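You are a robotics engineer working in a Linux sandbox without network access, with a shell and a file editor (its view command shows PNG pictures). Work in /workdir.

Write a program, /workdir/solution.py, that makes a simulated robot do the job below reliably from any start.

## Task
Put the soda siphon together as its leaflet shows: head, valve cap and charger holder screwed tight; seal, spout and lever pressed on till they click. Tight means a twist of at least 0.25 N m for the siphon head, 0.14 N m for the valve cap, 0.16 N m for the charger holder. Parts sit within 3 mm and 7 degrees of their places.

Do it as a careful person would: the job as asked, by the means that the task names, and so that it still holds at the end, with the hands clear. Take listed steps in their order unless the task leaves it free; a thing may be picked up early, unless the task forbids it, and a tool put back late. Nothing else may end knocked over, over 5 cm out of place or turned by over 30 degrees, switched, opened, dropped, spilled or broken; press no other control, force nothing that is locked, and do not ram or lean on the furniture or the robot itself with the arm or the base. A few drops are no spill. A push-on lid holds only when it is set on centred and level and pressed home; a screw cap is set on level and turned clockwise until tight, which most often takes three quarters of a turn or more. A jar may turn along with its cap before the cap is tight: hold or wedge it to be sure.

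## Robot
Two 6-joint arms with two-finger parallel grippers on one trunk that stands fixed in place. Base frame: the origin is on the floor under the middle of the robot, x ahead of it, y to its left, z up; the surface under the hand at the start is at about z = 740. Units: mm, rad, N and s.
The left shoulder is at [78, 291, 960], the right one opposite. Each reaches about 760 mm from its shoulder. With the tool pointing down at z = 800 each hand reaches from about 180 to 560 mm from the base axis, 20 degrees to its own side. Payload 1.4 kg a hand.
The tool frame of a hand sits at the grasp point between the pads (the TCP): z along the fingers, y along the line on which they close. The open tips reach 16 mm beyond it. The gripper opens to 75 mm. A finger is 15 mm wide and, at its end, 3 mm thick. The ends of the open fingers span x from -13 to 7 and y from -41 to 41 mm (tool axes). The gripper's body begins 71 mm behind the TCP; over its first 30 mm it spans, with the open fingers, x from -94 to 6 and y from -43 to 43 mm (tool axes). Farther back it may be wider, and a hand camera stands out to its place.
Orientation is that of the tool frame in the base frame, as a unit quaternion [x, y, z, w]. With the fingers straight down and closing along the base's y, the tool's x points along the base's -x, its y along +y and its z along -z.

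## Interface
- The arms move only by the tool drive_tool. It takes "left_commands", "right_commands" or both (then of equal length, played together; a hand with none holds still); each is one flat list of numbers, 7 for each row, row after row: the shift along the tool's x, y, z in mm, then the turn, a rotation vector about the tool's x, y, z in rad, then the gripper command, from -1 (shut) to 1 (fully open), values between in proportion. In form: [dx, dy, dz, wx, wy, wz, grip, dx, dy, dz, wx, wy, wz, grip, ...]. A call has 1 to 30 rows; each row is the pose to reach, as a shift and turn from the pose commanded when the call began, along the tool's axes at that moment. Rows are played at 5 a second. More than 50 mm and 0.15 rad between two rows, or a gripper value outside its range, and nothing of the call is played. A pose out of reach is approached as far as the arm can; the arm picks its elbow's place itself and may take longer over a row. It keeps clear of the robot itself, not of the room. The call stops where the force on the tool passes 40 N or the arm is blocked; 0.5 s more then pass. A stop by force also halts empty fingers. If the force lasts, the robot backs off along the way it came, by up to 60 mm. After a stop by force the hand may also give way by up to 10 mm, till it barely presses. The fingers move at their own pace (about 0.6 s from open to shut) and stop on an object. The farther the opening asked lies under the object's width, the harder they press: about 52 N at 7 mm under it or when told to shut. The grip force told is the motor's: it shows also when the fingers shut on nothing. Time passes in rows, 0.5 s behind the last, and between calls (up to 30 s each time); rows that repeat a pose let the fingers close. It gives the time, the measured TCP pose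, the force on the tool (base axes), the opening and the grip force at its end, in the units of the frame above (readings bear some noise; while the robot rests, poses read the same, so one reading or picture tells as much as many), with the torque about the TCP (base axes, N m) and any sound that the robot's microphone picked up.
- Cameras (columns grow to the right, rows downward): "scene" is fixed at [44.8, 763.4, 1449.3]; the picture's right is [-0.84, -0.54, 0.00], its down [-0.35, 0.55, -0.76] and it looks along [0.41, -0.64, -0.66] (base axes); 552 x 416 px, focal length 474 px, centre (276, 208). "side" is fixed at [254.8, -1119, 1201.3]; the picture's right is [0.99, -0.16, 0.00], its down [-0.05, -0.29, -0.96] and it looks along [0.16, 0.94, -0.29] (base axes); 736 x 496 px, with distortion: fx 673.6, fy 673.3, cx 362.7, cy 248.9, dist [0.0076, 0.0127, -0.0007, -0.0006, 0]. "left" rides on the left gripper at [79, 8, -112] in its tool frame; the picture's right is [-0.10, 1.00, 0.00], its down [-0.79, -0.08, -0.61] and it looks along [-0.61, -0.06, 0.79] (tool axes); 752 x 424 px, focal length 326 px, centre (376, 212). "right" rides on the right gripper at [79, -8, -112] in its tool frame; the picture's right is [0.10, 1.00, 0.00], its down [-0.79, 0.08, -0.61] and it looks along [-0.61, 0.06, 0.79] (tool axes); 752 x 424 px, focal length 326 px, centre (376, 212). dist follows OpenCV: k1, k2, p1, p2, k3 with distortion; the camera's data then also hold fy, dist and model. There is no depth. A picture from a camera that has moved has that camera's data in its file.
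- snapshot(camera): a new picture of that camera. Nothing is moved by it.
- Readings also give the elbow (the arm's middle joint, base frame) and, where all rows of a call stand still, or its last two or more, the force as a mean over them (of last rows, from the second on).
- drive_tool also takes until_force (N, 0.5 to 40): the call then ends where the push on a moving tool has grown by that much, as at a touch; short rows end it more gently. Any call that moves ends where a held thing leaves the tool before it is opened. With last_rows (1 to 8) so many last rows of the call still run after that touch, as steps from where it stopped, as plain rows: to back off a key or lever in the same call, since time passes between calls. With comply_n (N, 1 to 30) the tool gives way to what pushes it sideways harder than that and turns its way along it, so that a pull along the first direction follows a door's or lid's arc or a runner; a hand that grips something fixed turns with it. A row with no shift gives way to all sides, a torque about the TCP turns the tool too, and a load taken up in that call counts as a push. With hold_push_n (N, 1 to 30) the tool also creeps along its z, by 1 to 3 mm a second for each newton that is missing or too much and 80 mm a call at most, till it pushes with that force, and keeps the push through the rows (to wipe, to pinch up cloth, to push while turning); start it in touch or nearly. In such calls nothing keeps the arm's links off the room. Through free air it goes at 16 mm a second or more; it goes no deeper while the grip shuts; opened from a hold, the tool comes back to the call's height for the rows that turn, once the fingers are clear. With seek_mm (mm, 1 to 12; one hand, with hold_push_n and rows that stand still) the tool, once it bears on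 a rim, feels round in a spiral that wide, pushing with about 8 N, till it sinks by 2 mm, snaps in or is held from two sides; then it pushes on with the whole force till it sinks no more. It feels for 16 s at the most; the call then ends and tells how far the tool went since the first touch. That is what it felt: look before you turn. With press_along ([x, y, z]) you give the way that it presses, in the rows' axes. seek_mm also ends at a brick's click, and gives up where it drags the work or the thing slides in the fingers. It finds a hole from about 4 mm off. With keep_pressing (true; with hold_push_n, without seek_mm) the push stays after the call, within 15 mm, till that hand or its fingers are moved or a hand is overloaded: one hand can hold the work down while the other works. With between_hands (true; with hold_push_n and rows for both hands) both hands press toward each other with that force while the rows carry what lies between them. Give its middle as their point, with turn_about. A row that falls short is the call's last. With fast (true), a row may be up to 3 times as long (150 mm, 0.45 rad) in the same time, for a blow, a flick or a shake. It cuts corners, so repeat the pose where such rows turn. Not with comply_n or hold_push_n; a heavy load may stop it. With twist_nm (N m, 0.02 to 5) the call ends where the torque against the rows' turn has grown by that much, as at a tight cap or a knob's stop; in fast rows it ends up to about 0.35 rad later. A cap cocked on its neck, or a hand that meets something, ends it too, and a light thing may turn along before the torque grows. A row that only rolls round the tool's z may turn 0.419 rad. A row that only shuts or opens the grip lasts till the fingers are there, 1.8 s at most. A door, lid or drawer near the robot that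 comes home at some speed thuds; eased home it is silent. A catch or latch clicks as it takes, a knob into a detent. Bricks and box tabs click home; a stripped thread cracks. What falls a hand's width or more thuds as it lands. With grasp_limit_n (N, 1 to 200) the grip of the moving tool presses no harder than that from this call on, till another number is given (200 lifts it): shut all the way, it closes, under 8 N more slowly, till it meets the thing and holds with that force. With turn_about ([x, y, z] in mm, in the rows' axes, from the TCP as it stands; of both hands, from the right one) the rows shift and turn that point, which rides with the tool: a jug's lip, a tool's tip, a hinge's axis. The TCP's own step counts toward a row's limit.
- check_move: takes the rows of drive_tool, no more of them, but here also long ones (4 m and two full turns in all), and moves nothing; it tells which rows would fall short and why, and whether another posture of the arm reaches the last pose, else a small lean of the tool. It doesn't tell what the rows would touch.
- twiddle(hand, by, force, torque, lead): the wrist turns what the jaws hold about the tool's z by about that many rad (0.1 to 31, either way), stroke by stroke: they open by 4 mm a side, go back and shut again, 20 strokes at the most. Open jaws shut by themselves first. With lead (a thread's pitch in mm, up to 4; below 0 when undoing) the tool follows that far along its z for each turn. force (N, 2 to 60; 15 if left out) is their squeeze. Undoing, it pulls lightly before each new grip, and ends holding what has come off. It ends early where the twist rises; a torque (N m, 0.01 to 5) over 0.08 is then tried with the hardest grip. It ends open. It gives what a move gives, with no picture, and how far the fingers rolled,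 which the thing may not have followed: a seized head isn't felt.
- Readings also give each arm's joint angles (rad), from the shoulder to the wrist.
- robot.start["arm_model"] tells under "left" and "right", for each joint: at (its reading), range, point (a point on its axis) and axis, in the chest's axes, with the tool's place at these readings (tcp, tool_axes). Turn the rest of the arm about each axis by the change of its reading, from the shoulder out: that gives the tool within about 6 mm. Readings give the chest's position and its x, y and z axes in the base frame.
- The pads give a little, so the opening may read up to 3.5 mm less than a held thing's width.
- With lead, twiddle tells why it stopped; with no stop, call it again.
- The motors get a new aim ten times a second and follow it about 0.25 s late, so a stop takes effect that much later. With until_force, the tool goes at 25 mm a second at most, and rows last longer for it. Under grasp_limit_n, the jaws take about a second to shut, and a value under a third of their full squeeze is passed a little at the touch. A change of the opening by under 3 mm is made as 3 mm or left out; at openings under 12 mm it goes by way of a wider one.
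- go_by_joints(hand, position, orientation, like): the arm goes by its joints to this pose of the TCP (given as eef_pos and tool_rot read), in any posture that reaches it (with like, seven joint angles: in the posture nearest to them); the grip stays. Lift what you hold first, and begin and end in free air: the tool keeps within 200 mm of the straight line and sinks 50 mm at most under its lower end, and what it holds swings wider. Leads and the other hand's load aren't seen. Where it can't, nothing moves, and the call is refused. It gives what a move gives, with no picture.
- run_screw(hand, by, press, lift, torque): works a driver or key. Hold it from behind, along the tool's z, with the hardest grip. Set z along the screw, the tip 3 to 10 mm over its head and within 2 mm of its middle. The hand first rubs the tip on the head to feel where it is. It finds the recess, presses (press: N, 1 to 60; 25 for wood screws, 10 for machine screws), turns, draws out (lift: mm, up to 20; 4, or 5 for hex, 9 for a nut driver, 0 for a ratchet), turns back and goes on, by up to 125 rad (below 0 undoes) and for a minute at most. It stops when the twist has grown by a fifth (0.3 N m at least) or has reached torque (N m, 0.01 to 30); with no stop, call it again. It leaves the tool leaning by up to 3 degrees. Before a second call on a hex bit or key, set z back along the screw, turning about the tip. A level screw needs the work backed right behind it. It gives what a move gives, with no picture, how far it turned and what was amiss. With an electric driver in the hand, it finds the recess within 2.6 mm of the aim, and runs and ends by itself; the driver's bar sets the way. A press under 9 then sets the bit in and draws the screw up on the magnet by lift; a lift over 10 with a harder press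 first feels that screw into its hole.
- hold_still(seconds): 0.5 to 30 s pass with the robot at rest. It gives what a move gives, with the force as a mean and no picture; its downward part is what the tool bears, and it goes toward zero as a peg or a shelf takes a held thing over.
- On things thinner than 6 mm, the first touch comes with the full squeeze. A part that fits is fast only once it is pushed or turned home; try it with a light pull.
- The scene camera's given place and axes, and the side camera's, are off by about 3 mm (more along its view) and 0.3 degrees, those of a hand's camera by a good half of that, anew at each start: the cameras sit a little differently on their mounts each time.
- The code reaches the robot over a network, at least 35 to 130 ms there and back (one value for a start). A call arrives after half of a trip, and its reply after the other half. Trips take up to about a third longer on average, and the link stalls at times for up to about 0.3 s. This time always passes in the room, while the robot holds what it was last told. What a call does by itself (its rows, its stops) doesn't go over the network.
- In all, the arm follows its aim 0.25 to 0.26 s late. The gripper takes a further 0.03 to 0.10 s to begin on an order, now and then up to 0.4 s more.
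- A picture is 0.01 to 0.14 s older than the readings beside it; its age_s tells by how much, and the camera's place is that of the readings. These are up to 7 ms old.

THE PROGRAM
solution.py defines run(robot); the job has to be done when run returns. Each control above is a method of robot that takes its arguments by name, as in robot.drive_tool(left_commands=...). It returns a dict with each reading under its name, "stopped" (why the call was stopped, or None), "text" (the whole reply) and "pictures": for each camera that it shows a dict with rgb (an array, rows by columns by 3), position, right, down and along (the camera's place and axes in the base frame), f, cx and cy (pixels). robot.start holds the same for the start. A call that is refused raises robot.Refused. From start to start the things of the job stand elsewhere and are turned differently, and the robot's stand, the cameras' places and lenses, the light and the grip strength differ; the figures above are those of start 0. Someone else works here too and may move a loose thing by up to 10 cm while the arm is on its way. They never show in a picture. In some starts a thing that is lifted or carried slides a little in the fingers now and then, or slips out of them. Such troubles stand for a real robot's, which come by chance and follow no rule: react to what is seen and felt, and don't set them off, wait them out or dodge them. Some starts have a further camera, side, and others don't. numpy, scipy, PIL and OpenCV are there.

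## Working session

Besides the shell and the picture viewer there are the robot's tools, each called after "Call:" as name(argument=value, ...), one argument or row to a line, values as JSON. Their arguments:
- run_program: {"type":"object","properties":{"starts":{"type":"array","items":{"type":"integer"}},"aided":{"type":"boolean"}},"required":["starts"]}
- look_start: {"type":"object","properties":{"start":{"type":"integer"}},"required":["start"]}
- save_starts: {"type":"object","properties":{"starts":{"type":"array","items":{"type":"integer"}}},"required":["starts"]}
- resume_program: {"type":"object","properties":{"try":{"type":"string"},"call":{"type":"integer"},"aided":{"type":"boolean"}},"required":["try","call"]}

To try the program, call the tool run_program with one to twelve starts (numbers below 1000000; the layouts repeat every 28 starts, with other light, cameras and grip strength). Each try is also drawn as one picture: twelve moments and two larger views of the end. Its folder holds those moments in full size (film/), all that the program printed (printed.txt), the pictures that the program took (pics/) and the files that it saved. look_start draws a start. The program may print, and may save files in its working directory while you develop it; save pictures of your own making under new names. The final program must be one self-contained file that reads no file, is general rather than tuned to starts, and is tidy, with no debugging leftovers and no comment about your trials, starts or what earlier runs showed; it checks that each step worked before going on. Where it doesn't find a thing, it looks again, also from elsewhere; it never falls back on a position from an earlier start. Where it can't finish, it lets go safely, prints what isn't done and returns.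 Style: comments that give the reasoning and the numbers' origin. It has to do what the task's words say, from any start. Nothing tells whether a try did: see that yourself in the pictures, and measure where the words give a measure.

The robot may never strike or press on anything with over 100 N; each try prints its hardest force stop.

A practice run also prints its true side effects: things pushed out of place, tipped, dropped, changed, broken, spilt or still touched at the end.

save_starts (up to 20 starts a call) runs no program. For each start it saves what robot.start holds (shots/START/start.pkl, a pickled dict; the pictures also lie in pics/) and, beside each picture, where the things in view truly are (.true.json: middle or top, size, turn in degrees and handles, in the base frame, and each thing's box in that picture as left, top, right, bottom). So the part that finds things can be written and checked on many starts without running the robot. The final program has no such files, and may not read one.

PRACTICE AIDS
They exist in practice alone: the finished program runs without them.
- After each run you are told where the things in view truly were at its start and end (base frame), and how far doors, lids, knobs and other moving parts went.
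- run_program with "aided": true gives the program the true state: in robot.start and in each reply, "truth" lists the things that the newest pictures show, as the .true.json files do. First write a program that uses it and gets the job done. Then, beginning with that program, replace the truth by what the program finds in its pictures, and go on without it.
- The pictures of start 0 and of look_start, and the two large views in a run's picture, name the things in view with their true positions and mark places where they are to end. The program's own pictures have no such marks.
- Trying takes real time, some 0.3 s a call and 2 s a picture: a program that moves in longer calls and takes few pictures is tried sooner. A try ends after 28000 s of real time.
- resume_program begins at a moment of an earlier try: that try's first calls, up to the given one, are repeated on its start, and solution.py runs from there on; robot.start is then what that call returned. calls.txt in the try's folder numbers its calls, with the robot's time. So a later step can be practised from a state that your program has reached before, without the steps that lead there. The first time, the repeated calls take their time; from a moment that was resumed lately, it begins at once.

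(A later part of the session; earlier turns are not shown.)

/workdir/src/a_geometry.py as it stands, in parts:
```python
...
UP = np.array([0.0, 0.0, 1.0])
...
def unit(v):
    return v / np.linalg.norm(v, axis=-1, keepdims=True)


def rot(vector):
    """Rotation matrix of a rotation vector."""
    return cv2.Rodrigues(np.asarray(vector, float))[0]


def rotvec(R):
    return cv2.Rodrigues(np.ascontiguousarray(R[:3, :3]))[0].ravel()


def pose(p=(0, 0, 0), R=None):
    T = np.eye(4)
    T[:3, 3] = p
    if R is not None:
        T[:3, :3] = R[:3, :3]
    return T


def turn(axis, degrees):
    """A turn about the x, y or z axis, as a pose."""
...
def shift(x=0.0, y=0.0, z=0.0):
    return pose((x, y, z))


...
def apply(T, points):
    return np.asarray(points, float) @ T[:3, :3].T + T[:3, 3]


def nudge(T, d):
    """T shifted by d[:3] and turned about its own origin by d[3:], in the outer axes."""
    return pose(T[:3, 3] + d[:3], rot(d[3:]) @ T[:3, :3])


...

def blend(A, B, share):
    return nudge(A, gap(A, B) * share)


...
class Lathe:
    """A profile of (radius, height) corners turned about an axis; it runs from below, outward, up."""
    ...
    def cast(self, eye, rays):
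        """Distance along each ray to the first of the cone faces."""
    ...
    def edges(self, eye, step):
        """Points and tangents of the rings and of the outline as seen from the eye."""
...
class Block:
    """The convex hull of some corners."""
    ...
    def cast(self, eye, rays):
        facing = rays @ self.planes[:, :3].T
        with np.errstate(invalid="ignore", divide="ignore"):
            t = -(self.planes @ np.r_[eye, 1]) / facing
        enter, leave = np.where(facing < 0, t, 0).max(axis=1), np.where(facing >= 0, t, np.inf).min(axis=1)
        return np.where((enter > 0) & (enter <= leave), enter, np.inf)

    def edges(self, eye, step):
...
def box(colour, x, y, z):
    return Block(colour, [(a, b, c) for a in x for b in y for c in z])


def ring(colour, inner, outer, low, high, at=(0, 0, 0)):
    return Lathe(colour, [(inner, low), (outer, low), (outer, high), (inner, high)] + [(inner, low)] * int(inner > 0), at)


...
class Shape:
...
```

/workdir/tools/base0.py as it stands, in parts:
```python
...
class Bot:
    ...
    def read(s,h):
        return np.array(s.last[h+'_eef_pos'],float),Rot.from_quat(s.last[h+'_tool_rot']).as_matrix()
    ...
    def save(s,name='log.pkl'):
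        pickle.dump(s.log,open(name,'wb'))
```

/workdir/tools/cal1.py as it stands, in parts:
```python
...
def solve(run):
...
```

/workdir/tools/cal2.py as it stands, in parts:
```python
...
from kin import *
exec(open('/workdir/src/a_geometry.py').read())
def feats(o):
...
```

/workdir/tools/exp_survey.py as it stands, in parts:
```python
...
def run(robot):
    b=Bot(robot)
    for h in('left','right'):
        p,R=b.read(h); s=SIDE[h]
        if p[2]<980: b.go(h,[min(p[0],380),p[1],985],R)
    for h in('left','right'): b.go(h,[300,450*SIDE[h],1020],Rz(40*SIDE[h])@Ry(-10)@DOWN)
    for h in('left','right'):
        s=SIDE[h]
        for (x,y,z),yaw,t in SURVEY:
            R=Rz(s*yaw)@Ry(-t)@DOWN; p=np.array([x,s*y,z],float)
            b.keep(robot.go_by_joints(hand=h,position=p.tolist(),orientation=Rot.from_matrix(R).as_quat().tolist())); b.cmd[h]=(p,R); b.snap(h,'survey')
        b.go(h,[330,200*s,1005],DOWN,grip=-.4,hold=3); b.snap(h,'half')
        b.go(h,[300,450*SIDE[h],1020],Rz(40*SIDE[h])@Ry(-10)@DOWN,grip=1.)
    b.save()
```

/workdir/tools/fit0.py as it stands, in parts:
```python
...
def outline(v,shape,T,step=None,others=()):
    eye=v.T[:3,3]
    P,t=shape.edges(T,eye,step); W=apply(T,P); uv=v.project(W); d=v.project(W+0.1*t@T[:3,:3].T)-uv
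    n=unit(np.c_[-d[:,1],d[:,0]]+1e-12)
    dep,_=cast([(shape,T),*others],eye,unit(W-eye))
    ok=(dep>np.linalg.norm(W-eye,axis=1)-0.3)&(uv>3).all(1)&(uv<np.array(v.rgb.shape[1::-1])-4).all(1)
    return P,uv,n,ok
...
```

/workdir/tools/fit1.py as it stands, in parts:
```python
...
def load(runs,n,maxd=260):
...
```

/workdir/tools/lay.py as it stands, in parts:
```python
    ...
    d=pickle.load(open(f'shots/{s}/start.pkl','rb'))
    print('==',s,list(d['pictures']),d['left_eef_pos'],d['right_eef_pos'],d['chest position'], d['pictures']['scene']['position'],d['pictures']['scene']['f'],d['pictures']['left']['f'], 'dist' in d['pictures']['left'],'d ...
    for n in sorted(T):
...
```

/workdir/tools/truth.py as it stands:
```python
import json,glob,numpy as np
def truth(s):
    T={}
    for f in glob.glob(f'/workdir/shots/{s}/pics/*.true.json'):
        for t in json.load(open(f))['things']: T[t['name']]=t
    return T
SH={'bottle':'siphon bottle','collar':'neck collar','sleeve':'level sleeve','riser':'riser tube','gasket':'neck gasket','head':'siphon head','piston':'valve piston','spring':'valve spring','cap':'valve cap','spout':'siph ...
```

View /workdir/view/a.png

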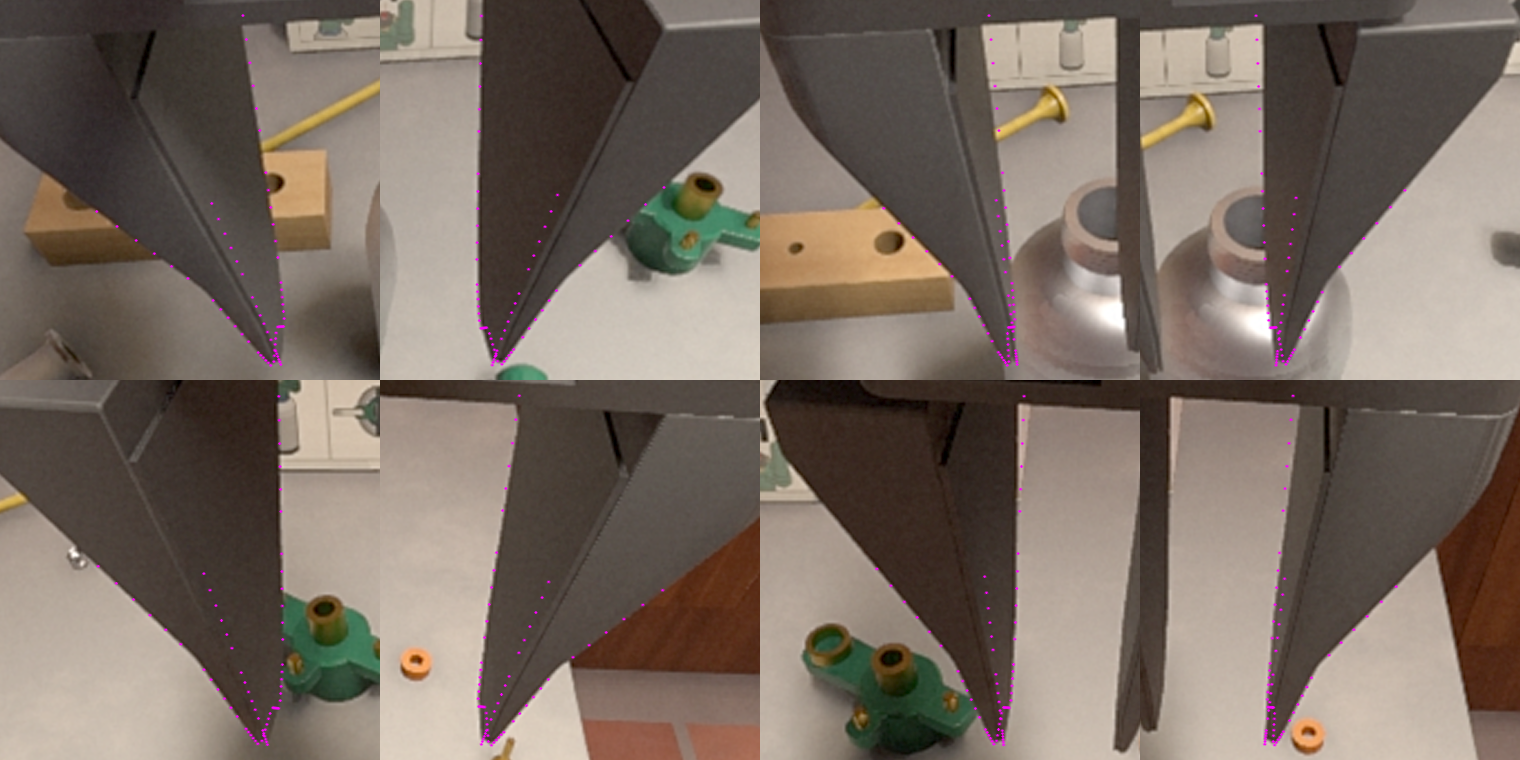

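```bash
cd /workdir && cat > src/b_parts.py <<'E'


# ---------------------------------------------------------------------------
# The parts. Each is drawn upright as it is fitted, its origin at the middle of its lower end.
# Sizes (mm) were measured by fitting these outlines to close pictures from several sides.
# ---------------------------------------------------------------------------

NOTHING, BLUE, RED, ORANGE, YELLOW, BRASS, GREEN, BLACK, WHITE, SLATE, METAL, WOOD, PAPER, ROBOT = range(14)


def tube(colour, radius, a, b):
    """A round rod from a to b."""
    length = math.dist(a, b)
    return Lathe(colour, [(0, 0), (radius, 0), (radius, length), (0, length)], a, np.subtract(b, a), creases=False)


def head_arm(degrees, length, half_width, rounding):
    """One of the three flat arms of the head, with rounded corners at its end."""
    plan = [(10, half_width)] + [(length - rounding * (1 - math.cos(a)), half_width - rounding * (1 - math.sin(a)))
                                 for a in np.radians([0, 30, 60, 90])]
    corners = [(x, side * y, z) for x, y in plan for side in (-1, 1) for z in (27.2, 37.95)]
    return Block(GREEN, apply(turn("z", degrees), corners))


def head_pin(at):
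    return Lathe(BRASS, [(0, 38), (3.8, 38), (3.8, 47.5), (2.8, 50), (0, 50)], at)


INLET, SPOUT_PIN, LEVER_PIN = (51.2, 0, 0), (-37.9, 0, 0), (0, 32.5, 0)
SPOUT_PATH = [(0, 0, 20), (0, 0, 26.2), (4.9, 0, 31.8), (29, 0, 32.6), (47, 0, 7.9)]

SHAPES = {
    "bottle": Shape(ring(BLACK, 0, 44.5, 0, 12),
                    Lathe(METAL, [(0, 1), (43.3, 1), (43.3, 129.6), (38.5, 142.8), (29, 153), (16.9, 158),
                                  (16.9, 185), (12.6, 185), (12.6, 140), (0, 140)]), step=8),
    "collar": Shape(ring(BLUE, 18.6, 28, 0, 9)),
    "sleeve": Shape(Lathe(WHITE, [(8.8, 0), (12.3, 0), (12.3, 55.9), (17.4, 55.9), (17.4, 59), (8.8, 59), (8.8, 0)])),
    "riser": Shape(Lathe(YELLOW, [(0, 0), (3.9, 0), (3.9, 158), (8.2, 169.7), (15.8, 169.7), (15.8, 172.9),
                                  (4, 172.9), (4, 180), (0, 180)])),
    "gasket": Shape(ring(RED, 5.8, 17, 0, 6)),
    "head": Shape(Lathe(GREEN, [(0, 26), (18, 26), (18, 0), (23.2, 0), (23.2, 38), (0, 38)]),
                  ring(BRASS, 6.7, 11.2, 38, 62), ring(BRASS, 9.9, 13.4, 38, 47.2, INLET),
                  head_pin(SPOUT_PIN), head_pin(LEVER_PIN),
                  head_arm(0, 64.3, 13.9, 7), head_arm(180, 48.6, 11.3, 5), head_arm(90, 40.7, 8.6, 6), step=4),
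    "piston": Shape(Lathe(BRASS, [(0, 0), (6.3, 0), (6.3, 6.7), (2.4, 6.7), (2.4, 33), (1.8, 36), (0, 36)]), step=3),
    "spring": Shape(ring(METAL, 4.5, 5.8, 0, 13), step=3),
    "cap": Shape(Lathe(BLACK, [(12, 0), (16, 0), (16, 15), (3.3, 15), (3.3, 12.5), (12, 12.5), (12, 0)]), step=4),
    "spout": Shape(Lathe(METAL, [(0, 14), (4, 14), (4, 0), (7.7, 0), (7.7, 20), (0, 20)]),
                   *[tube(METAL, 4.2, a, b) for a, b in zip(SPOUT_PATH, SPOUT_PATH[1:])], step=4),
    "seal": Shape(ring(ORANGE, 4.3, 9.5, 0, 9.7), step=3),
    "charger": Shape(Lathe(SLATE, [(0, 0), (4.3, 0), (4.3, 9.6), (8.8, 17.5), (8.8, 55.6), (7.1, 61.2), (4, 64),
                                   (0, 64)]), step=4),
    "holder": Shape(Lathe(GREEN, [(0, 69), (11.2, 68.9), (11.2, 12), (14.2, 11.9), (14.2, 0), (17.3, 0), (17.3, 12.3),
                                  (14.8, 12.4), (14.8, 68), (10, 73), (0, 73)])),
    "lever": Shape(Lathe(BLACK, [(0, 14), (4, 14), (4, 0), (7.9, 0), (7.9, 44), (0, 44)]),
                   Block(BLACK, [(x, side * w, z + rise) for x, w, rise in ((0, 6.8, 0), (73, 10.1, 1.6), (77, 6.1, 1.6))
                                 for side in (-1, 1) for z in (37.5, 43.7)]), step=4),
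    # Not parts, but in the way: the draining block, and the A3 leaflet that leans back by 27 degrees.
    "block": Shape(box(WOOD, (-90, 90), (-28, 28), (0, 38)), step=8),
    "leaflet": Shape(Block(PAPER, [(x + d, y, z) for x, z in ((0, 0), (134, 265)) for d in (0, 2) for y in (-210, 210)]),
                     step=14),
}
E
cat > src/c_arm.py <<'E'


# ---------------------------------------------------------------------------
# The arms. Link lengths and joint ranges are those of robot.start["arm_model"].
# ---------------------------------------------------------------------------

SIDE = {"left": 1, "right": -1}
OTHER = {"left": "right", "right": "left"}
UPPER_ARM, FOREARM, FOREARM_BEND, WRIST = 264.0, math.hypot(245, 60), math.atan2(60, 245), 74.0
WRIST_TO_TCP = np.array([44.0, 0.0, 166.3])
JOINT_LOW = np.array([-2.583, -1.536, 0.035, -1.536, 0.035, -2.059])
JOINT_HIGH = np.array([3.019, 2.059, 3.054, 1.536, 3.107, 2.059])
DOWN = np.diag([-1.0, 1.0, -1.0, 1.0])  # fingers straight down, camera on the robot's side
OPEN = 75.0


def shoulder(hand):
    return np.array([60.0, 300.0 * SIDE[hand], 960.0])


def chain(hand, q):
    """The tool's pose, and a point and the axis of each joint."""
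    side = SIDE[hand]
    q1, q2, q3, q4, q5, q6 = np.degrees(q)
    one = pose(shoulder(hand)) @ turn("z", -side * q1)
    two = one @ shift(x=20) @ turn("y", q2)
    three = two @ shift(z=UPPER_ARM) @ turn("y", q3 - 90)
    four = three @ shift(245, 0, 60) @ turn("y", q4 - 90)
    five = four @ shift(z=-WRIST) @ turn("x", side * (q5 - 90))
    points = np.array([T[:3, 3] for T in (one, two, three, four, five, five)])
    axes = np.array([-side * UP, one[:3, 1], one[:3, 1], one[:3, 1], side * four[:3, 0], side * five[:3, 2]])
    return five @ turn("z", side * q6) @ DOWN @ pose(WRIST_TO_TCP), points, axes


def joints(hand, T):
    """The joint angles for a tool pose, and how far (rad) they are from a limit; below zero out of reach."""
    side = SIDE[hand]
    x, y, z = T[:3, 3] - T[:3, :3] @ WRIST_TO_TCP - shoulder(hand)
    bearing = math.atan2(y, x)
    M = turn("z", -math.degrees(bearing)) @ T @ DOWN
    pitch, lean = math.atan2(M[0, 2], M[2, 2]), math.asin(min(max(-M[1, 2], -1), 1))
    out, up = math.hypot(x, y) - 20 + WRIST * math.sin(pitch), z + WRIST * math.cos(pitch)
    cosine = (out ** 2 + up ** 2 - UPPER_ARM ** 2 - FOREARM ** 2) / (2 * UPPER_ARM * FOREARM)
    elbow = math.acos(min(max(cosine, -1), 1))
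    q2 = math.atan2(out, up) - math.atan2(FOREARM * math.sin(elbow), UPPER_ARM + FOREARM * math.cos(elbow))
    q3 = elbow + FOREARM_BEND
    q = np.array([-side * bearing, q2, q3, pitch - q2 - q3 + math.pi, math.pi / 2 + side * lean,
                  side * math.atan2(M[1, 0], M[1, 1])])
    return q, min((q - JOINT_LOW).min(), (JOINT_HIGH - q).min(), elbow / 2 if cosine < 1 else 1 - cosine)


def error_terms(hand, q):
    """The ways in which the tool may truly lie off its reading: twists about the base origin, one sigma each.

    The sizes come from comparing pictures with readings in many postures: every joint has an offset
    of 1 to 2 degrees and a smaller share that grows with its angle, the wrist sags under the
    gripper, and the shoulder may sit up to a centimetre off.
    """
    T, points, axes = chain(hand, q)
    spins = np.c_[np.cross(points, axes), axes]
    swung = q - (0, 0.5, 1.5, 0.8, 1.57, 0)
    weight = np.cross(apply(T, (-30, 0, -100)) - points, -UP) / 100
    sag = (weight * axes).sum(axis=1)
    factors = [np.array([0.01, 0.012, 0.02, 0.03, 0.03, 0.03]), 0.008 * np.sin(swung), 0.008 * (1 - np.cos(swung)),
               0.002 * np.sin(2 * swung), sag * (0, 0.001, 0.003, 0.008, 0.015, 0.015)]
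    terms = [spins * f[:, None] for f in factors]
    terms.append(adjoint(pose(shoulder(hand))).T * np.array([7, 2, 2, 0.003, 0.01, 0.003])[:, None])
    terms.append(adjoint(T).T * np.array([1, 1, 1, 0.002, 0.002, 0.002])[:, None])
    return np.vstack(terms).T


def camera_mount(hand):
    """Where the hand's camera sits in the tool frame, from the task."""
    s = SIDE[hand]
    right, along = unit(np.array([-0.0965 * s, 0.9953, 0.0008 * s])), unit(np.array([-0.6096, -0.0598 * s, 0.7905]))
    down = unit(np.cross(along, right))
    return pose((79.3, 8 * s, -112.2), np.c_[np.cross(down, along), down, along])


# A finger's sections as (z, x of its back, thickness), measured in pictures; its front lies at x = 6.
FINGER_SECTIONS = [(16, -3.4, 1.9), (8.8, -11.7, 3.8), (-12.3, -26.6, 7.5), (-38, -43.9, 18.3), (-71, -94, 22)]


def finger_blocks(side):
    def section(z, back, thick):
        return [(6, 0, z), (6, side * thick, z), (back, 0, z), (back, side * min(thick, 3), z)]
    return [Block(ROBOT, section(*a) + section(*b)) for a, b in zip(FINGER_SECTIONS, FINGER_SECTIONS[1:])]


def palm_blocks(hand):
    """The gripper's body, its motor and wrist, and the camera on its stalk."""
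    eye = camera_mount(hand)
    return [box(ROBOT, (-94, 8), (-56, 56), (-104, -66)), box(ROBOT, (-82, -6), (-38, 38), (-200, -104)),
            box(ROBOT, (-6, 70), (-16, 16), (-150, -120)),
            Block(ROBOT, apply(eye, box(ROBOT, (-22, 22), (-22, 22), (-26, -1)).corners))]


FINGERS = {side: Shape(*finger_blocks(side), step=4) for side in (-1, 1)}
PALMS = {hand: Shape(*palm_blocks(hand), step=12) for hand in SIDE}


def gripper(hand, T, opening):
    """The (shape, pose) bodies of a hand."""
    return [(FINGERS[side], T @ shift(y=side * opening / 2)) for side in (-1, 1)] + [(PALMS[hand], T)]
E
python3 - <<'E'
import re
s=open('/workdir/src/a_geometry.py').read()
s=s.replace('''def blend(A, B, share):''','''def adjoint(T):
    """Carries a twist (shift, turn) given in the frame T to one about the outer origin."""
    (x, y, z), R = T[:3, 3], T[:3, :3]
    A = np.zeros((6, 6))
    A[:3, :3] = A[3:, 3:] = R
    A[:3, 3:] = np.array([[0, -z, y], [z, 0, -x], [-y, x, 0]]) @ R
    return A


def moved(T, twist):
    """T moved by a twist given in its own frame."""
    return T @ pose(twist[:3], rot(twist[3:]))


def blend(A, B, share):''')
open('/workdir/src/a_geometry.py','w').write(s)
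E
cat > tools/lib.py <<'E'
# loads the program's modules (src/a_*.py ...) into the caller's globals
import glob as _g, sys, pickle, time
sys.path.insert(0,'/workdir/tools')
for _f in sorted(_g.glob('/workdir/src/[a-y]_*.py')): exec(compile(open(_f).read(),_f,'exec'))
from PIL import Image
from truth import SH
np.set_printoptions(precision=2,suppress=True,linewidth=200)
def tile(ims,out='/workdir/view/a.png',cols=6):
    ims=list(ims)
    while len(ims)%cols: ims.append(ims[0]*0)
    Image.fromarray(np.vstack([np.hstack(ims[i:i+cols]) for i in range(0,len(ims),cols)])).save(out)
E
python3 - <<'E'
exec(open('/workdir/tools/lib.py').read())
from scipy.spatial.transform import Rotation as Rot
L=pickle.load(open('runs/007_start13/log.pkl','rb'))
print([(i,t,h) for i,(t,h,r) in enumerate(L)])
print({n:len(s.skin) for n,s in SHAPES.items()},len(FINGERS[1].skin),len(PALMS['left'].skin))
t,h,r=L[3]; q=np.delete(r[h+'_joint angles'],2); T=chain(h,q)[0]; print(T[:3,3],r[h+'_eef_pos'],joints(h,T)[0]-q)
E
```

```text
[(0, 'siphon head', 'left'), (1, 'siphon head', 'left'), (2, 'siphon head', 'left'), (3, 'siphon head', 'left'), (4, 'siphon head', 'left'), (5, 'siphon head', 'left'), (6, 'siphon head', 'left'), (7, 'siphon head', 'left'), (8, 'siphon head', 'left'), (9, 'gas charger', 'left'), (10, 'gas charger', 'left'), (11, 'gas charger', 'left'), (12, 'gas charger', 'left'), (13, 'gas charger', 'left'), (14, 'level sleeve', 'left'), (15, 'level sleeve', 'left'), (16, 'level sleeve', 'left'), (17, 'level sleeve', 'left'), (18, 'level sleeve', 'left'), (19, 'riser tube', 'left'), (20, 'riser tube', 'left'), (21, 'valve spring', 'right'), (22, 'valve spring', 'right'), (23, 'valve spring', 'right'), (24, 'siphon bottle', 'right'), (25, 'siphon bottle', 'right'), (26, 'siphon bottle',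 'right'), (27, 'gripper', 'right'), (28, 'own', 'left'), (29, 'gripper', 'right'), (30, 'own', 'left'), (31, 'gripper', 'right'), (32, 'own', 'left'), (33, 'gripper', 'right'), (34, 'own', 'left'), (35, 'gripper', 'right'), (36, 'own', 'left'), (37, 'gripper', 'right'), (38, 'own', 'left'), (39, 'gripper', 'right'), (40, 'own', 'left')]
{'bottle': 1188, 'collar': 256, 'sleeve': 494, 'riser': 374, 'gasket': 130, 'head': 2275, 'piston': 177, 'spring': 114, 'cap': 358, 'spout': 345, 'seal': 184, 'charger': 279, 'holder': 699, 'lever': 607, 'block': 926, 'leaflet': 1501} 1345 1184
[223.53 198.   830.31] [223.3, 198.1, 830.4] [ 0.  0.  0. -0.  0.  0.]
```

```bash
cd /workdir && rm -f view/a.png; python3 - <<'E'
exec(open('/workdir/tools/lib.py').read())
from scipy.spatial.transform import Rotation as Rot
L=pickle.load(open('runs/007_start13/log.pkl','rb'))
ims=[]
for i in (27,29,31,35,37,39):
    t,h,r=L[i]; c=r['pictures'][h]; C=pose(c['position'],np.c_[c['right'],c['down'],c['along']])
    T=pose(r['left_eef_pos'],Rot.from_quat(r['left_tool_rot']).as_matrix())
    im=(255*(c['rgb']/255.)**.5).astype(np.uint8).copy()
    for sh,B in gripper('left',T,r['left_gripper_width']):
        P,_=sh.edges(B,C[:3,3],1.5); q=apply(inv(C)@B,P); uv=q[:,:2]/q[:,2:]*326.2+(375.5,211.5)
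        for u in uv[q[:,2]>10]: cv2.circle(im,(int(u[0]),int(u[1])),0,(255,0,255))
    ims.append(im[:330,110:640][::-1,::-1])
tile(ims,cols=3)
E
```

```text
(no output)
```

View /workdir/view/a.png

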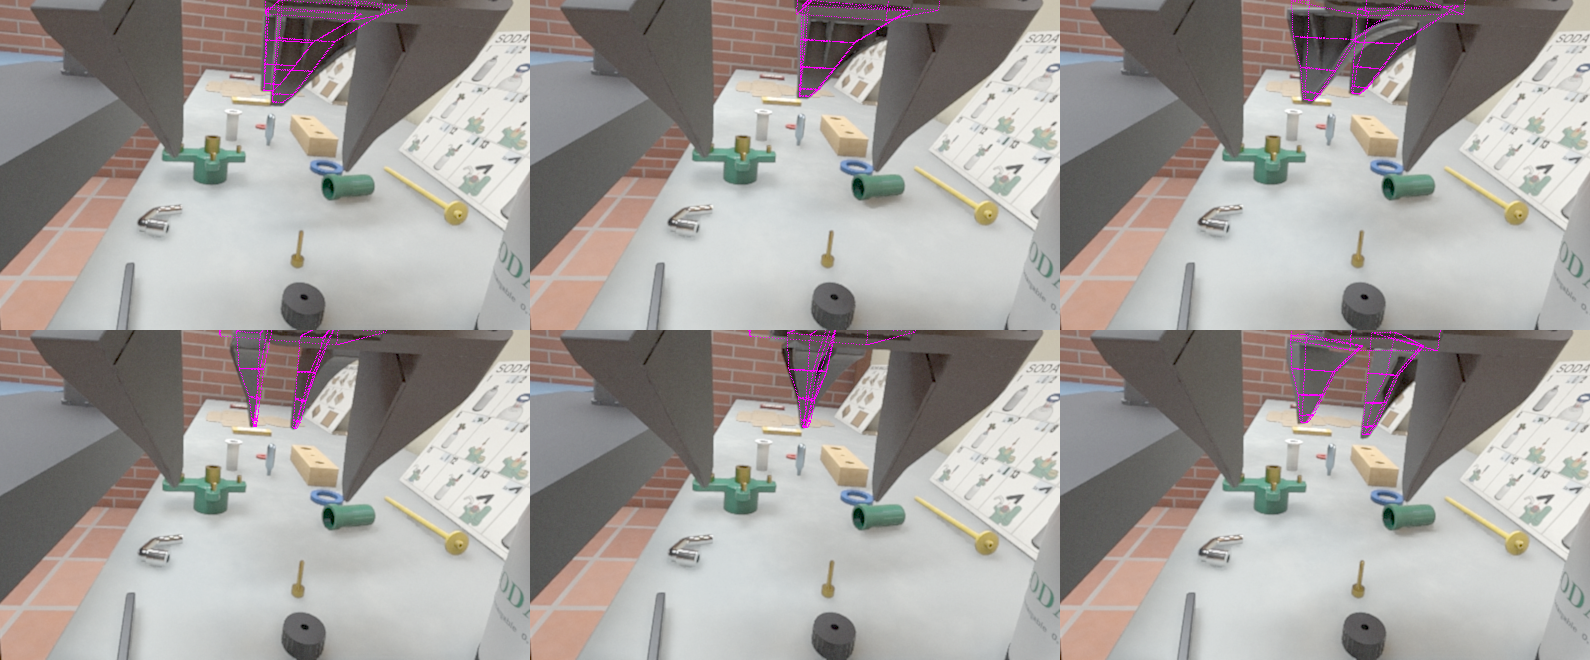

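```bash
cd /workdir && cat > src/d_belief.py <<'E'


# ---------------------------------------------------------------------------
# What is known: one Kalman filter over the errors of both arms and the poses of all things
# ---------------------------------------------------------------------------

def sigmas(mm, degrees):
    """Six standard deviations of a twist, from one or three each for shift and turn."""
    return np.r_[np.broadcast_to(mm, 3), np.radians(np.broadcast_to(degrees, 3))]


# What error_terms leaves unexplained: about half a millimetre, alike in postures within half a radian.
DRIFT, DRIFT_SPAN = sigmas(0.5, 0.12), 0.6


class Belief:
    """A tree of frames. Each hangs on a parent (None is the table) and has six error states, a twist in itself.

    Every picture ties a camera to the things it shows, so the arms' errors are learnt as the job goes
    on, and the pose of a held part against its seat ends up far better known than either alone.
    """

    def __init__(self):
        self.parent, self.local, self.index = {}, {}, {}
        self.read, self.q, self.terms, self.errors = {}, {}, {}, {}
        self.P = np.zeros((0, 0))
        for hand in SIDE:
            count = error_terms(hand, JOINT_LOW).shape[1]
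            self.errors[hand] = np.zeros(count)
            self.reserve(hand + " arm", np.eye(count))
            self.add(hand, hand + " arm", pose(), np.diag(DRIFT ** 2))
            self.add(hand + " eye", hand, camera_mount(hand), np.diag(sigmas(1.7, 0.2) ** 2))

    def reserve(self, name, spread):
        if name not in self.index:
            self.index[name] = slice(len(self.P), len(self.P) + len(spread))
            self.P = np.pad(self.P, (0, len(spread)))
        own = self.index[name]
        self.P[own, :] = self.P[:, own] = 0
        self.P[own, own] = spread

    def add(self, name, parent, local, spread):
        self.parent[name], self.local[name] = parent, local
        self.reserve(name, spread)

    def forget(self, name):
        self.parent.pop(name, None)

    def things(self):
        return [name for name in self.parent if name in SHAPES]

    def root(self, name):
        """The hand that carries a thing, or the lowest thing of its stack."""
        while name not in SIDE and self.parent[name]:
            name = self.parent[name]
        return name

    def note(self, hand, T, q):
        """Takes in a reading of an arm."""
        if hand in self.q:
            keep, own = math.exp(-np.linalg.norm(q - self.q[hand]) / DRIFT_SPAN), self.index[hand]
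            self.local[hand] = blend(pose(), self.local[hand], keep)
            self.P[own, :] *= keep
            self.P[:, own] *= keep
            self.P[own, own] += np.diag(DRIFT ** 2) * (1 - keep ** 2)
        self.read[hand], self.q[hand], self.terms[hand] = T, q, error_terms(hand, q)

    def corrected(self, hand, T, terms):
        shift_, turn_ = np.split(terms @ self.errors[hand], 2)
        return nudge(T, np.r_[shift_ + np.cross(turn_, T[:3, 3]), turn_])

    def reading_for(self, hand, goal):
        """What the arm will read when its tool truly is at the goal."""
        T = goal
        for _ in range(3):
            true = self.corrected(hand, T, error_terms(hand, joints(hand, T)[0])) @ self.local[hand]
            T = nudge(T, gap(true, goal))
        return T

    def pose(self, name):
        if name is None:
            return pose()
        if name.endswith(" arm"):
            hand = name.split()[0]
            return self.corrected(hand, self.read[hand], self.terms[hand])
        return self.pose(self.parent[name]) @ self.local[name]

    def jacobian(self, name):
        """From the error states to the frame's twist about the base origin."""
        J = np.zeros((6, len(self.P)))
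        while name and not name.endswith(" arm"):
            J[:, self.index[name]] = adjoint(self.pose(name))
            name = self.parent[name]
        if name:
            J[:, self.index[name]] = self.terms[name.split()[0]]
        return J

    def relative(self, name, other, frame=None):
        """From the error states to a frame's twist against another, told in the given frame or its own."""
        return adjoint(inv(self.pose(name) if frame is None else frame)) @ (self.jacobian(name) - self.jacobian(other))

    def spread(self, name, other, frame=None):
        H = self.relative(name, other, frame)
        return H @ self.P @ H.T

    def learn(self, H, information, pull):
        """Takes in a measurement of H times the errors, given as its information matrix and vector."""
        PH = self.P @ H.T
        gain = PH @ np.linalg.inv(np.eye(len(H)) + information @ H @ PH)
        self.P -= gain @ information @ PH.T
        self.P = (self.P + self.P.T) / 2
        change = gain @ pull
        for name in self.parent:
            self.local[name] = moved(self.local[name], change[self.index[name]])
        for hand in SIDE:
            self.errors[hand] += change[self.index[hand + " arm"]]

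    def loosen(self, name, noise, frame=None):
        """Admits that a frame may have moved, by six sigmas told in the given frame or its own."""
        A = np.eye(6) if frame is None else adjoint(inv(self.pose(name)) @ frame)
        self.P[self.index[name], self.index[name]] += A @ np.diag(noise ** 2) @ A.T

    def hang(self, name, parent, T, frame, kept, noise):
        """Hangs a thing on a new parent at pose T. Its errors along the kept axes of a frame stay, the others end."""
        rows = adjoint(inv(T) @ frame) @ np.diag(kept) @ self.relative(name, parent, frame)
        own, across = self.index[name], rows @ self.P
        itself = across @ rows.T
        self.P[own, :], self.P[:, own] = across, across.T
        self.P[own, own] = itself
        self.parent[name], self.local[name] = parent, inv(self.pose(parent)) @ T
        self.loosen(name, noise, frame)
E
cat > src/e_pictures.py <<'E'


# ---------------------------------------------------------------------------
# Pictures: colours, and fitting a shape's edges to them
# ---------------------------------------------------------------------------

def sample(image, uv):
    uv = uv.astype(np.float32)
    return cv2.remap(image, uv[..., 0], uv[..., 1], cv2.INTER_LINEAR, borderMode=cv2.BORDER_REPLICATE)


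class Picture:
    def __init__(self, data, T):
        self.rgb, self.T = data["rgb"], T
        self.focus, self.centre = data["f"], np.array([data["cx"], data["cy"]]) - 0.5
        self.size = np.array(self.rgb.shape[1::-1])
        self.smooth = cv2.GaussianBlur(self.rgb.astype(np.float32), (0, 0), 0.6)
        # Edge strength (saturating) times the cosine and sine of twice the edge's direction: summed along
        # an outline it is high for the right edges and averages out in clutter. Hue counts more than brightness.
        grey = self.smooth.mean(axis=2, keepdims=True)
        mixed = grey + 2 * (self.smooth - grey)
        du, dv = cv2.Sobel(mixed, cv2.CV_32F, 1, 0) / 8, cv2.Sobel(mixed, cv2.CV_32F, 0, 1) / 8
        uu, vv, uv = (du * du).mean(axis=2), (dv * dv).mean(axis=2), (du * dv).mean(axis=2)
        weak = (0.025 * (cv2.blur(grey, (7, 7)) + 30)) ** 2
        self.directions = cv2.GaussianBlur(np.dstack([uu - vv, 2 * uv]) / (uu + vv + weak)[..., None], (0, 0), 0.8)
        self.colours = None

    @property
    def eye(self):
        return self.T[:3, 3]

    def project(self, points):
        seen = (points - self.eye) @ self.T[:3, :3]
        return self.centre + self.focus * seen[..., :2] / np.maximum(seen[..., 2:], 1)

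    def rays(self, uv):
        return unit(np.c_[(uv - self.centre) / self.focus, np.ones(len(uv))]) @ self.T[:3, :3].T

    def inside(self, uv, margin=3):
        return ((uv > margin) & (uv < self.size - 1 - margin)).all(axis=-1)

    def motion(self, T, points):
        """How the pixels of a body's points move with a twist in its frame: points x 2 x 6."""
        to_eye = inv(self.T) @ T
        seen = apply(to_eye, points)
        along = (np.eye(3)[:2] - (seen[:, :2] / seen[:, 2:])[..., None] * UP) @ to_eye[:3, :3]
        along *= self.focus / seen[:, 2:, None]
        return np.concatenate([along, np.cross(points[:, None], along)], axis=2)

    def find_edges(self, uv, normals, reach):
        """For each point the way along its normal to the likeliest edge within reach, and a weight."""
        steps = np.arange(-reach - 1, reach + 1.01, 0.5)
        line = uv[:, None] + steps[:, None] * normals[:, None]
        profile = sum(sample(self.smooth, line + k * normals[:, None, ::-1] * (-1, 1)) for k in (-1, 0, 1)) / 3
        change = profile[:, 2:] - profile[:, :-2]
        strength = np.sqrt(change.mean(axis=2) ** 2 + 4 * change.var(axis=2)) / (profile.mean(axis=(1, 2))[:, None] + 30)
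        before, at, after, steps = strength[:, :-2], strength[:, 1:-1], strength[:, 2:], steps[2:-2]
        score = np.sqrt(at) * np.exp(-(steps / reach) ** 2) * ((at > before) & (at >= after))
        best = np.arange(len(uv)), score.argmax(axis=1)
        way = steps[best[1]] + 0.25 * (before - after)[best] / np.minimum((before - 2 * at + after)[best], -1e-6)
        weight = np.clip((at[best] - 0.012) / 0.04, 0, 1) * (score[best] > 0)
        return np.where(weight > 0, way, 0), weight


class Outline:
    """The edges of a body that a picture should show, with the body's colour to either side of each."""

    def __init__(self, picture, shape, T, others):
        pixel = max(np.linalg.norm(apply(T, shape.middle) - picture.eye), 60) / picture.focus
        points, tangents = shape.edges(T, picture.eye, max(2.5 * pixel, shape.radius / 25))
        world = apply(T, points)
        uv = picture.project(world)
        ahead = picture.project(world + 0.1 * tangents @ T[:3, :3].T) - uv
        normals = unit(ahead[:, ::-1] * (-1, 1) + 1e-12)
        keep = picture.inside(uv) & (np.linalg.norm(ahead, axis=1) > 0.02 / pixel)
        points, uv, normals, far = points[keep], uv[keep], normals[keep], np.linalg.norm(world[keep] - picture.eye, axis=1)
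        rays = picture.rays(np.vstack([uv, uv - 1.5 * normals, uv + 1.5 * normals, uv - 4 * normals, uv + 4 * normals]))
        depth, colour = (a.reshape(3, -1) for a in shape.cast(T, picture.eye, rays[:3 * len(uv)]))
        behind, _ = cast(others, picture.eye, rays)
        behind = behind.reshape(5, -1)
        own = depth[0] > far - 0.3
        # Where two solids meet flush there is no edge, and the gripper's creases aren't modelled.
        with np.errstate(invalid="ignore"):
            flush = (colour[1] == colour[2]) & ((np.abs(depth[1] + depth[2] - 2 * far) < 0.4 * pixel) | (colour[1] == ROBOT))
        own &= ~flush & (colour[1:].max(axis=0) > 0)
        keep = own & (behind.min(axis=0) > far - 1.5)
        self.shown = keep.sum() / max(own.sum(), 1) * len(uv) / max(len(world), 1)
        self.points, self.uv, self.normals = points[keep], uv[keep], normals[keep]
        self.sides = (colour[1:] * (depth[1:] < behind[1:3])).T[keep]
        self.outward = (self.sides[:, 0] > 0) * 1.0 - (self.sides[:, 1] > 0)
        self.weight = np.where(self.sides[:, 0] == self.sides[:, 1], 0.5, 1.0)

    def __len__(self):
        return len(self.points)


def agreement(picture, outline, uv, reach):
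    """Edge and colour agreement (each up to 1) of an outline at these pixels, for all shifts within reach."""
    def summed(image, at, weights):
        at = np.round(at).astype(int)
        low = at.min(axis=0)
        kernel = np.zeros(tuple(at.max(axis=0) - low + 1)[::-1] + image.shape[2:], np.float32)
        np.add.at(kernel, tuple((at - low).T[::-1]), weights)
        patch = cv2.warpAffine(image, np.c_[np.eye(2), reach - low], tuple(np.add(kernel.shape[1::-1], 2 * reach).tolist()),
                               flags=cv2.INTER_NEAREST)
        return cv2.matchTemplate(patch, kernel, cv2.TM_CCORR)

    (nu, nv), share = outline.normals.T, outline.weight / outline.weight.sum()
    edges = summed(picture.directions, uv, np.c_[nu * nu - nv * nv, 2 * nu * nv] * share[:, None])
    colours = np.zeros_like(edges)
    beside = uv[:, None] + outline.normals[:, None] * np.array([-1.5, 1.5])[:, None]
    for colour in set(outline.sides.ravel()) & set(picture.colours or ()):
        within = outline.sides == colour
        without = ~within & within[:, ::-1]
        weights = (within - without * within.sum() / max(without.sum(), 1)) / np.count_nonzero(outline.sides)
        colours += summed(picture.colours[colour], (beside + without[..., None] * (beside - uv[:, None]))[within | without],
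                          weights[within | without])
    return edges, colours


class Fit:
    """The pose near T at which a shape best matches a picture, given the spread of its twist against the camera."""

    def __init__(self, picture, shape, T, spread, others):
        self.picture, self.shape, self.start, self.others = picture, shape, T, others
        values, vectors = np.linalg.eigh(spread)
        self.root = vectors * np.sqrt(np.maximum(values, 1e-12))
        self.T, self.off, self.edges, self.colour = T, np.zeros(6), 0.0, 0.0
        self.outline = Outline(picture, shape, T, others)
        if len(self.outline) >= 8:
            self.search()
            self.refine()

    def at(self, off):
        """The pose for an offset told in sigmas."""
        return moved(self.start, self.root @ off)

    def search(self):
        """Tries all likely shifts in the picture, for a few of the likely turns and sizes."""
        motion = self.picture.motion(self.start, self.outline.points) @ self.root
        slide = motion.mean(axis=0)
        _, sizes, ways = np.linalg.svd(slide)
        reach = int(min(3 * sizes[0] + 1, 70))
        _, bends, modes = np.linalg.svd((motion @ ways[2:].T).reshape(-1, 4) / math.sqrt(len(motion)), full_matrices=False)
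        counts = np.minimum((bends[:2] * 1.2).astype(int), (6, 2))
        to_off = slide.T @ np.linalg.inv(slide @ slide.T + 0.1 * np.eye(2))
        offs = np.dstack(np.mgrid[-reach:reach + 1, -reach:reach + 1][::-1]) @ to_off.T
        best = -np.inf
        for steps in np.ndindex(*(2 * counts + 1)):
            bend = (steps - counts) / (counts + 0.5) * 2.7 @ modes[:2] @ ways[2:]
            uv = self.picture.project(apply(self.at(bend), self.outline.points))
            score = sum(agreement(self.picture, self.outline, uv, reach)) - 0.012 * ((offs + bend) ** 2).sum(axis=2)
            if score.max() > best:
                best, self.off = score.max(), bend + offs[np.unravel_index(score.argmax(), score.shape)]

    def refine(self):
        """Robust least squares on the edges nearby. Leaves the measurement as information and pull."""
        picture, nuisance = self.picture, np.zeros(3)
        for step, reach in enumerate((3.5, 3, 2.5, 2, 1.5, 1.5)):
            self.T = self.at(self.off)
            if step in (0, 3):
                self.outline = outline = Outline(picture, self.shape, self.T, self.others)
                if len(outline) < 8:
                    return
            # Blur and light widen an outline by some 0.25 px and shift it by some 0.1 px, all its points alike.
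            extra = np.c_[0.25 * outline.outward, 0.1 * outline.normals]
            uv = picture.project(apply(self.T, outline.points)) + outline.normals * (extra @ nuisance)[:, None]
            way, found = picture.find_edges(uv, outline.normals, reach)
            # Neighbouring points err alike, so an outline counts as 40 points of 0.3 px at the most.
            weight = outline.weight * found / (1 + (2.5 * way / reach) ** 2) ** 2 * min(1, 40 / len(uv)) / 0.3 ** 2
            J = np.c_[(picture.motion(self.T, outline.points) * outline.normals[..., None]).sum(axis=1), extra]
            A = J.T @ (J * weight[:, None])
            b = J.T @ (weight * way) + A @ np.r_[self.root @ self.off, nuisance]
            out = A[:6, 6:] @ np.linalg.inv(A[6:, 6:] + np.eye(3))
            self.information, self.pull = A[:6, :6] - out @ A[6:, :6], b[:6] - out @ b[6:]
            self.off = np.linalg.solve(self.root.T @ self.information @ self.root + np.eye(6), self.root.T @ self.pull)
            nuisance = np.linalg.solve(A[6:, 6:] + np.eye(3), b[6:] - A[6:, :6] @ self.root @ self.off)
        self.T = self.at(self.off)
        self.edges = np.average(found * (np.abs(way) < 0.9), weights=outline.weight)
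        self.colour = float(agreement(picture, outline, uv, 0)[1][0, 0])
E
cat > tools/t_track.py <<'E'
# tracks truth-initialised parts through logged pictures; collects colours
exec(open('/workdir/tools/lib.py').read())
from scipy.spatial.transform import Rotation as Rot
SH2={**SH,'block':'draining block','leaflet':'leaflet'}
def draw(pic,fits):
    im=pic.rgb.copy()
    for n,f,ok in fits:
        if not len(f.outline): continue
        uv=pic.project(apply(f.T,f.outline.points))
        for u in uv: cv2.circle(im,(int(u[0]*16),int(u[1]*16)),6,(0,255,0) if ok else (255,0,255),-1,cv2.LINE_AA,4)
    return im[::-1,::-1]
def note(B,r):
    for h in SIDE:
        q=np.delete(r[h+'_joint angles'],2); T=pose(r[h+'_eef_pos'],Rot.from_quat(r[h+'_tool_rot']).as_matrix())
        if h in r['pictures']:
            c=r['pictures'][h]; T=pose(T[:3,3],rot(rotvec(np.c_[c['right'],c['down'],c['along']]))@camera_mount(h)[:3,:3].T)
        B.note(h,T,q)
def inits(n,t):
    c=pose(t['centre']); H=t['size'][2]; R=turn('z',t['yaw'])
    if n=='leaflet': return [pose((*t['centre'][:2],740))@turn('z',t['yaw']+90)@shift(-96)]
    if n=='head': return [pose((*t['centre'][:2],740))@R@shift(-8,-9)]
    if n=='lever': return [c@turn('z',t['yaw']+a)@turn('x',b)@shift(-35,0,-22) for a in(0,180) for b in(90,-90)]
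    if n=='spout': return [c@turn('z',t['yaw']+a)@turn('x',b)@shift(-21.5,0,-18.5) for a in(0,180) for b in(90,-90)]
    if t['tilt']<5: return [pose((*t['centre'][:2],740))@R]
    H=SHAPES[n].middle[2]
    return [c@turn('z',a)@turn('x',t['tilt'])@shift(0,0,-H) for a in range(0,360,15)]
if __name__=='__main__':
  out=[]
  for run in sys.argv[1:]:
    L=pickle.load(open(f'/workdir/runs/{run}/log.pkl','rb')); TT={t['name']:t for _,_,r in L for t in r['truth']}
    B=Belief(); todo={}
    for n in SHAPES:
        if SH2[n] not in TT: continue
        I=inits(n,TT[SH2[n]])
        if len(I)==1: B.add(n,None,I[0],np.diag(sigmas((3,3,.05),(.05,.05,1)) if n in('head','leaflet') else sigmas((.4,.4,.05),(.05,.05,.5)))**2)
        else: todo[n]=I
    ims=[]; t0=time.time()
    for tag,h,r in L:
        note(B,r); pic=Picture(r['pictures'][h],B.pose(h+' eye')); fits=[]
        def bodies(skip): return [(SHAPES[m],B.pose(m)) for m in B.things() if m!=skip]+[b for k in SIDE for b in gripper(k,B.pose(k),r[k+'_gripper_width'])]
        for s in(-1,1):
            T=B.pose(h)@shift(y=s*r[h+'_gripper_width']/2); H=B.relative(h,h+' eye',T); f=Fit(pic,FINGERS[s],T,H@B.P@H.T,[(PALMS[h],B.pose(h))]); ok=f.edges>.5; fits.append(('f',f,ok))
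            if ok: B.learn(H,f.information,f.pull); pic.T=B.pose(h+' eye'); f.T=B.pose(h)@shift(y=s*r[h+'_gripper_width']/2)
        for n in [n for n in('head','block','collar','gasket','bottle','cap','sleeve','seal','charger','piston','holder','riser','lever','spout','spring','leaflet') if n in B.things()]:
            H=B.relative(n,h+' eye'); f=Fit(pic,SHAPES[n],B.pose(n),H@B.P@H.T,bodies(n)); ok=f.edges>.5 and f.outline.shown>.3; fits.append((n,f,ok))
            if ok: B.learn(H,f.information,f.pull); pic.T=B.pose(h+' eye'); f.T=B.pose(n)
        for n in list(todo):
            F=[]
            for T in todo[n]:
                A=adjoint(inv(T)@pose(apply(T,SHAPES[n].middle))); S=A@np.diag(sigmas((3,3,.5),(.5,.5,6))**2)@A.T; F.append((Fit(pic,SHAPES[n],T,S,bodies(n)),S))
            f,S=max(F,key=lambda x:x[0].edges*(x[0].outline.shown>.8))
            if f.edges>.7 and f.outline.shown>.8: B.add(n,None,f.T,S/4); del todo[n]; fits.append((n,f,True))
        print(h,' '.join(f'{n}:{f.edges:.2f}/{np.linalg.norm(f.off):.1f}' for n,f,ok in fits if len(f.outline)>=8 and f.outline.shown>.3)) if len(sys.argv)==2 else 0
        ims.append(draw(pic,fits))
        uv=np.random.rand(6000,2)*(pic.size-1); cols=[]
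        for n,f,ok in fits:
            if ok and n!='f':
                p=pic.project(apply(B.pose(n),SHAPES[n].skin)); p=p[pic.inside(p)][:400]; bs=bodies(None); c=[cast(bs,pic.eye,pic.rays(p+o))[1] for o in((0,0),(1.2,0),(-1.2,0),(0,1.2),(0,-1.2))]
                d,_=SHAPES[n].cast(B.pose(n),pic.eye,pic.rays(p)); k=(np.ptp(c,axis=0)==0)&(d<=cast(bs,pic.eye,pic.rays(p))[0])
                if k.any(): cols.append((n,c[0][k],sample(pic.smooth,p[k][None])[0]))
        rays=pic.rays(uv); g=pic.eye+rays*((740-pic.eye[2])/rays[:,2:]); k=(cast(bodies(None),pic.eye,rays)[1]==0)&(g[:,0]>300)&(g[:,0]<680)&(abs(g[:,1])<400)
        out.append((run,h,sample(pic.smooth,uv[k][None])[0],cols))
    print(run,'left over',list(todo),round(time.time()-t0),'s'); tile(ims[:6],cols=2)
    pickle.dump({n:B.pose(n) for n in B.things()},open(f'/workdir/runs/{run}/poses.pkl','wb'))
  pickle.dump(out,open(f'/tmp/cols_{sys.argv[1]}.pkl','wb'))
E
rm -f view/a.png; python3 tools/t_track.py 010_start2803
```

```text
left f:0.78/1.4 f:0.72/2.8 head:0.80/2.1 block:0.98/3.4 collar:0.98/2.4 bottle:0.61/2.9 sleeve:0.85/1.4 seal:0.98/2.2 charger:0.97/1.2 piston:0.91/1.8 spring:0.75/0.8 riser:0.93/0.9 spout:0.80/0.9 lever:0.94/2.2
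left f:0.74/0.6 f:0.77/0.8 head:0.78/2.9 block:0.98/1.6 collar:1.00/0.5 gasket:1.00/1.5 bottle:0.55/1.7 cap:0.93/5.4 piston:0.90/0.3 riser:1.00/0.3 lever:0.82/1.3 spout:0.76/0.8 holder:0.89/1.9
left f:0.81/0.2 f:0.68/0.6 gasket:1.00/2.8 bottle:0.77/2.0 piston:0.62/2.7 holder:0.88/3.5 leaflet:0.88/3.6
left f:0.77/0.7 f:0.69/0.4 head:0.73/2.0 block:0.99/2.6 collar:0.99/0.3 gasket:0.94/0.6 bottle:0.66/0.7 sleeve:0.90/0.7 seal:0.96/0.8 charger:1.00/1.4 piston:0.94/1.8 riser:0.88/1.2
left f:0.77/0.3 f:0.69/0.4 head:0.85/1.3 block:1.00/1.2 bottle:0.62/1.6 cap:0.93/1.6 seal:0.98/0.8 riser:0.93/0.6 lever:0.95/1.0 spout:0.79/0.9 spring:0.90/1.4
left f:0.74/0.5 f:0.57/0.6 head:0.85/1.4 block:0.99/1.0 collar:0.98/0.6 gasket:0.99/1.1 bottle:0.56/1.0 cap:0.97/1.5 sleeve:0.74/0.5 seal:0.98/0.5 charger:0.98/0.8 holder:0.88/4.3 riser:0.90/0.4 lever:0.86/1.2 spout:0.79/0.8 spring:0.83/0.5
right f:0.77/1.6 f:0.78/3.3 head:0.70/2.4 block:0.94/3.8 gasket:1.00/0.8 bottle:0.52/3.4 cap:0.92/1.9 seal:1.00/1.4 charger:0.93/1.4 holder:0.87/1.5 riser:0.95/0.6 lever:0.98/1.8 spout:0.76/1.4 spring:0.80/0.5
right f:0.79/0.7 f:0.80/0.9 head:0.69/1.0 bottle:0.47/2.0 cap:0.94/2.2 piston:0.81/1.0 holder:0.91/1.1 lever:0.97/1.4 leaflet:0.80/1.5
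right f:0.79/0.7 f:0.83/0.5 bottle:0.59/2.5 piston:0.88/2.6 holder:0.89/3.1 leaflet:0.75/2.2
right f:0.79/0.6 f:0.80/0.6 cap:0.97/1.3 holder:0.87/0.9 lever:1.00/0.9
right f:0.82/0.4 f:0.77/0.6 head:0.80/1.5 cap:0.94/1.0 lever:0.95/1.5 spout:0.74/0.9
right f:0.62/1.6 f:0.64/0.4 head:0.70/2.6 block:0.97/2.0 gasket:0.97/0.2 bottle:0.50/1.6 cap:0.94/1.0 seal:1.00/1.1 charger:0.97/1.5 piston:0.85/0.4 riser:0.94/0.3 lever:0.98/0.5 spout:0.84/0.6 spring:0.81/0.5
010_start2803 left over [] 5 s
```

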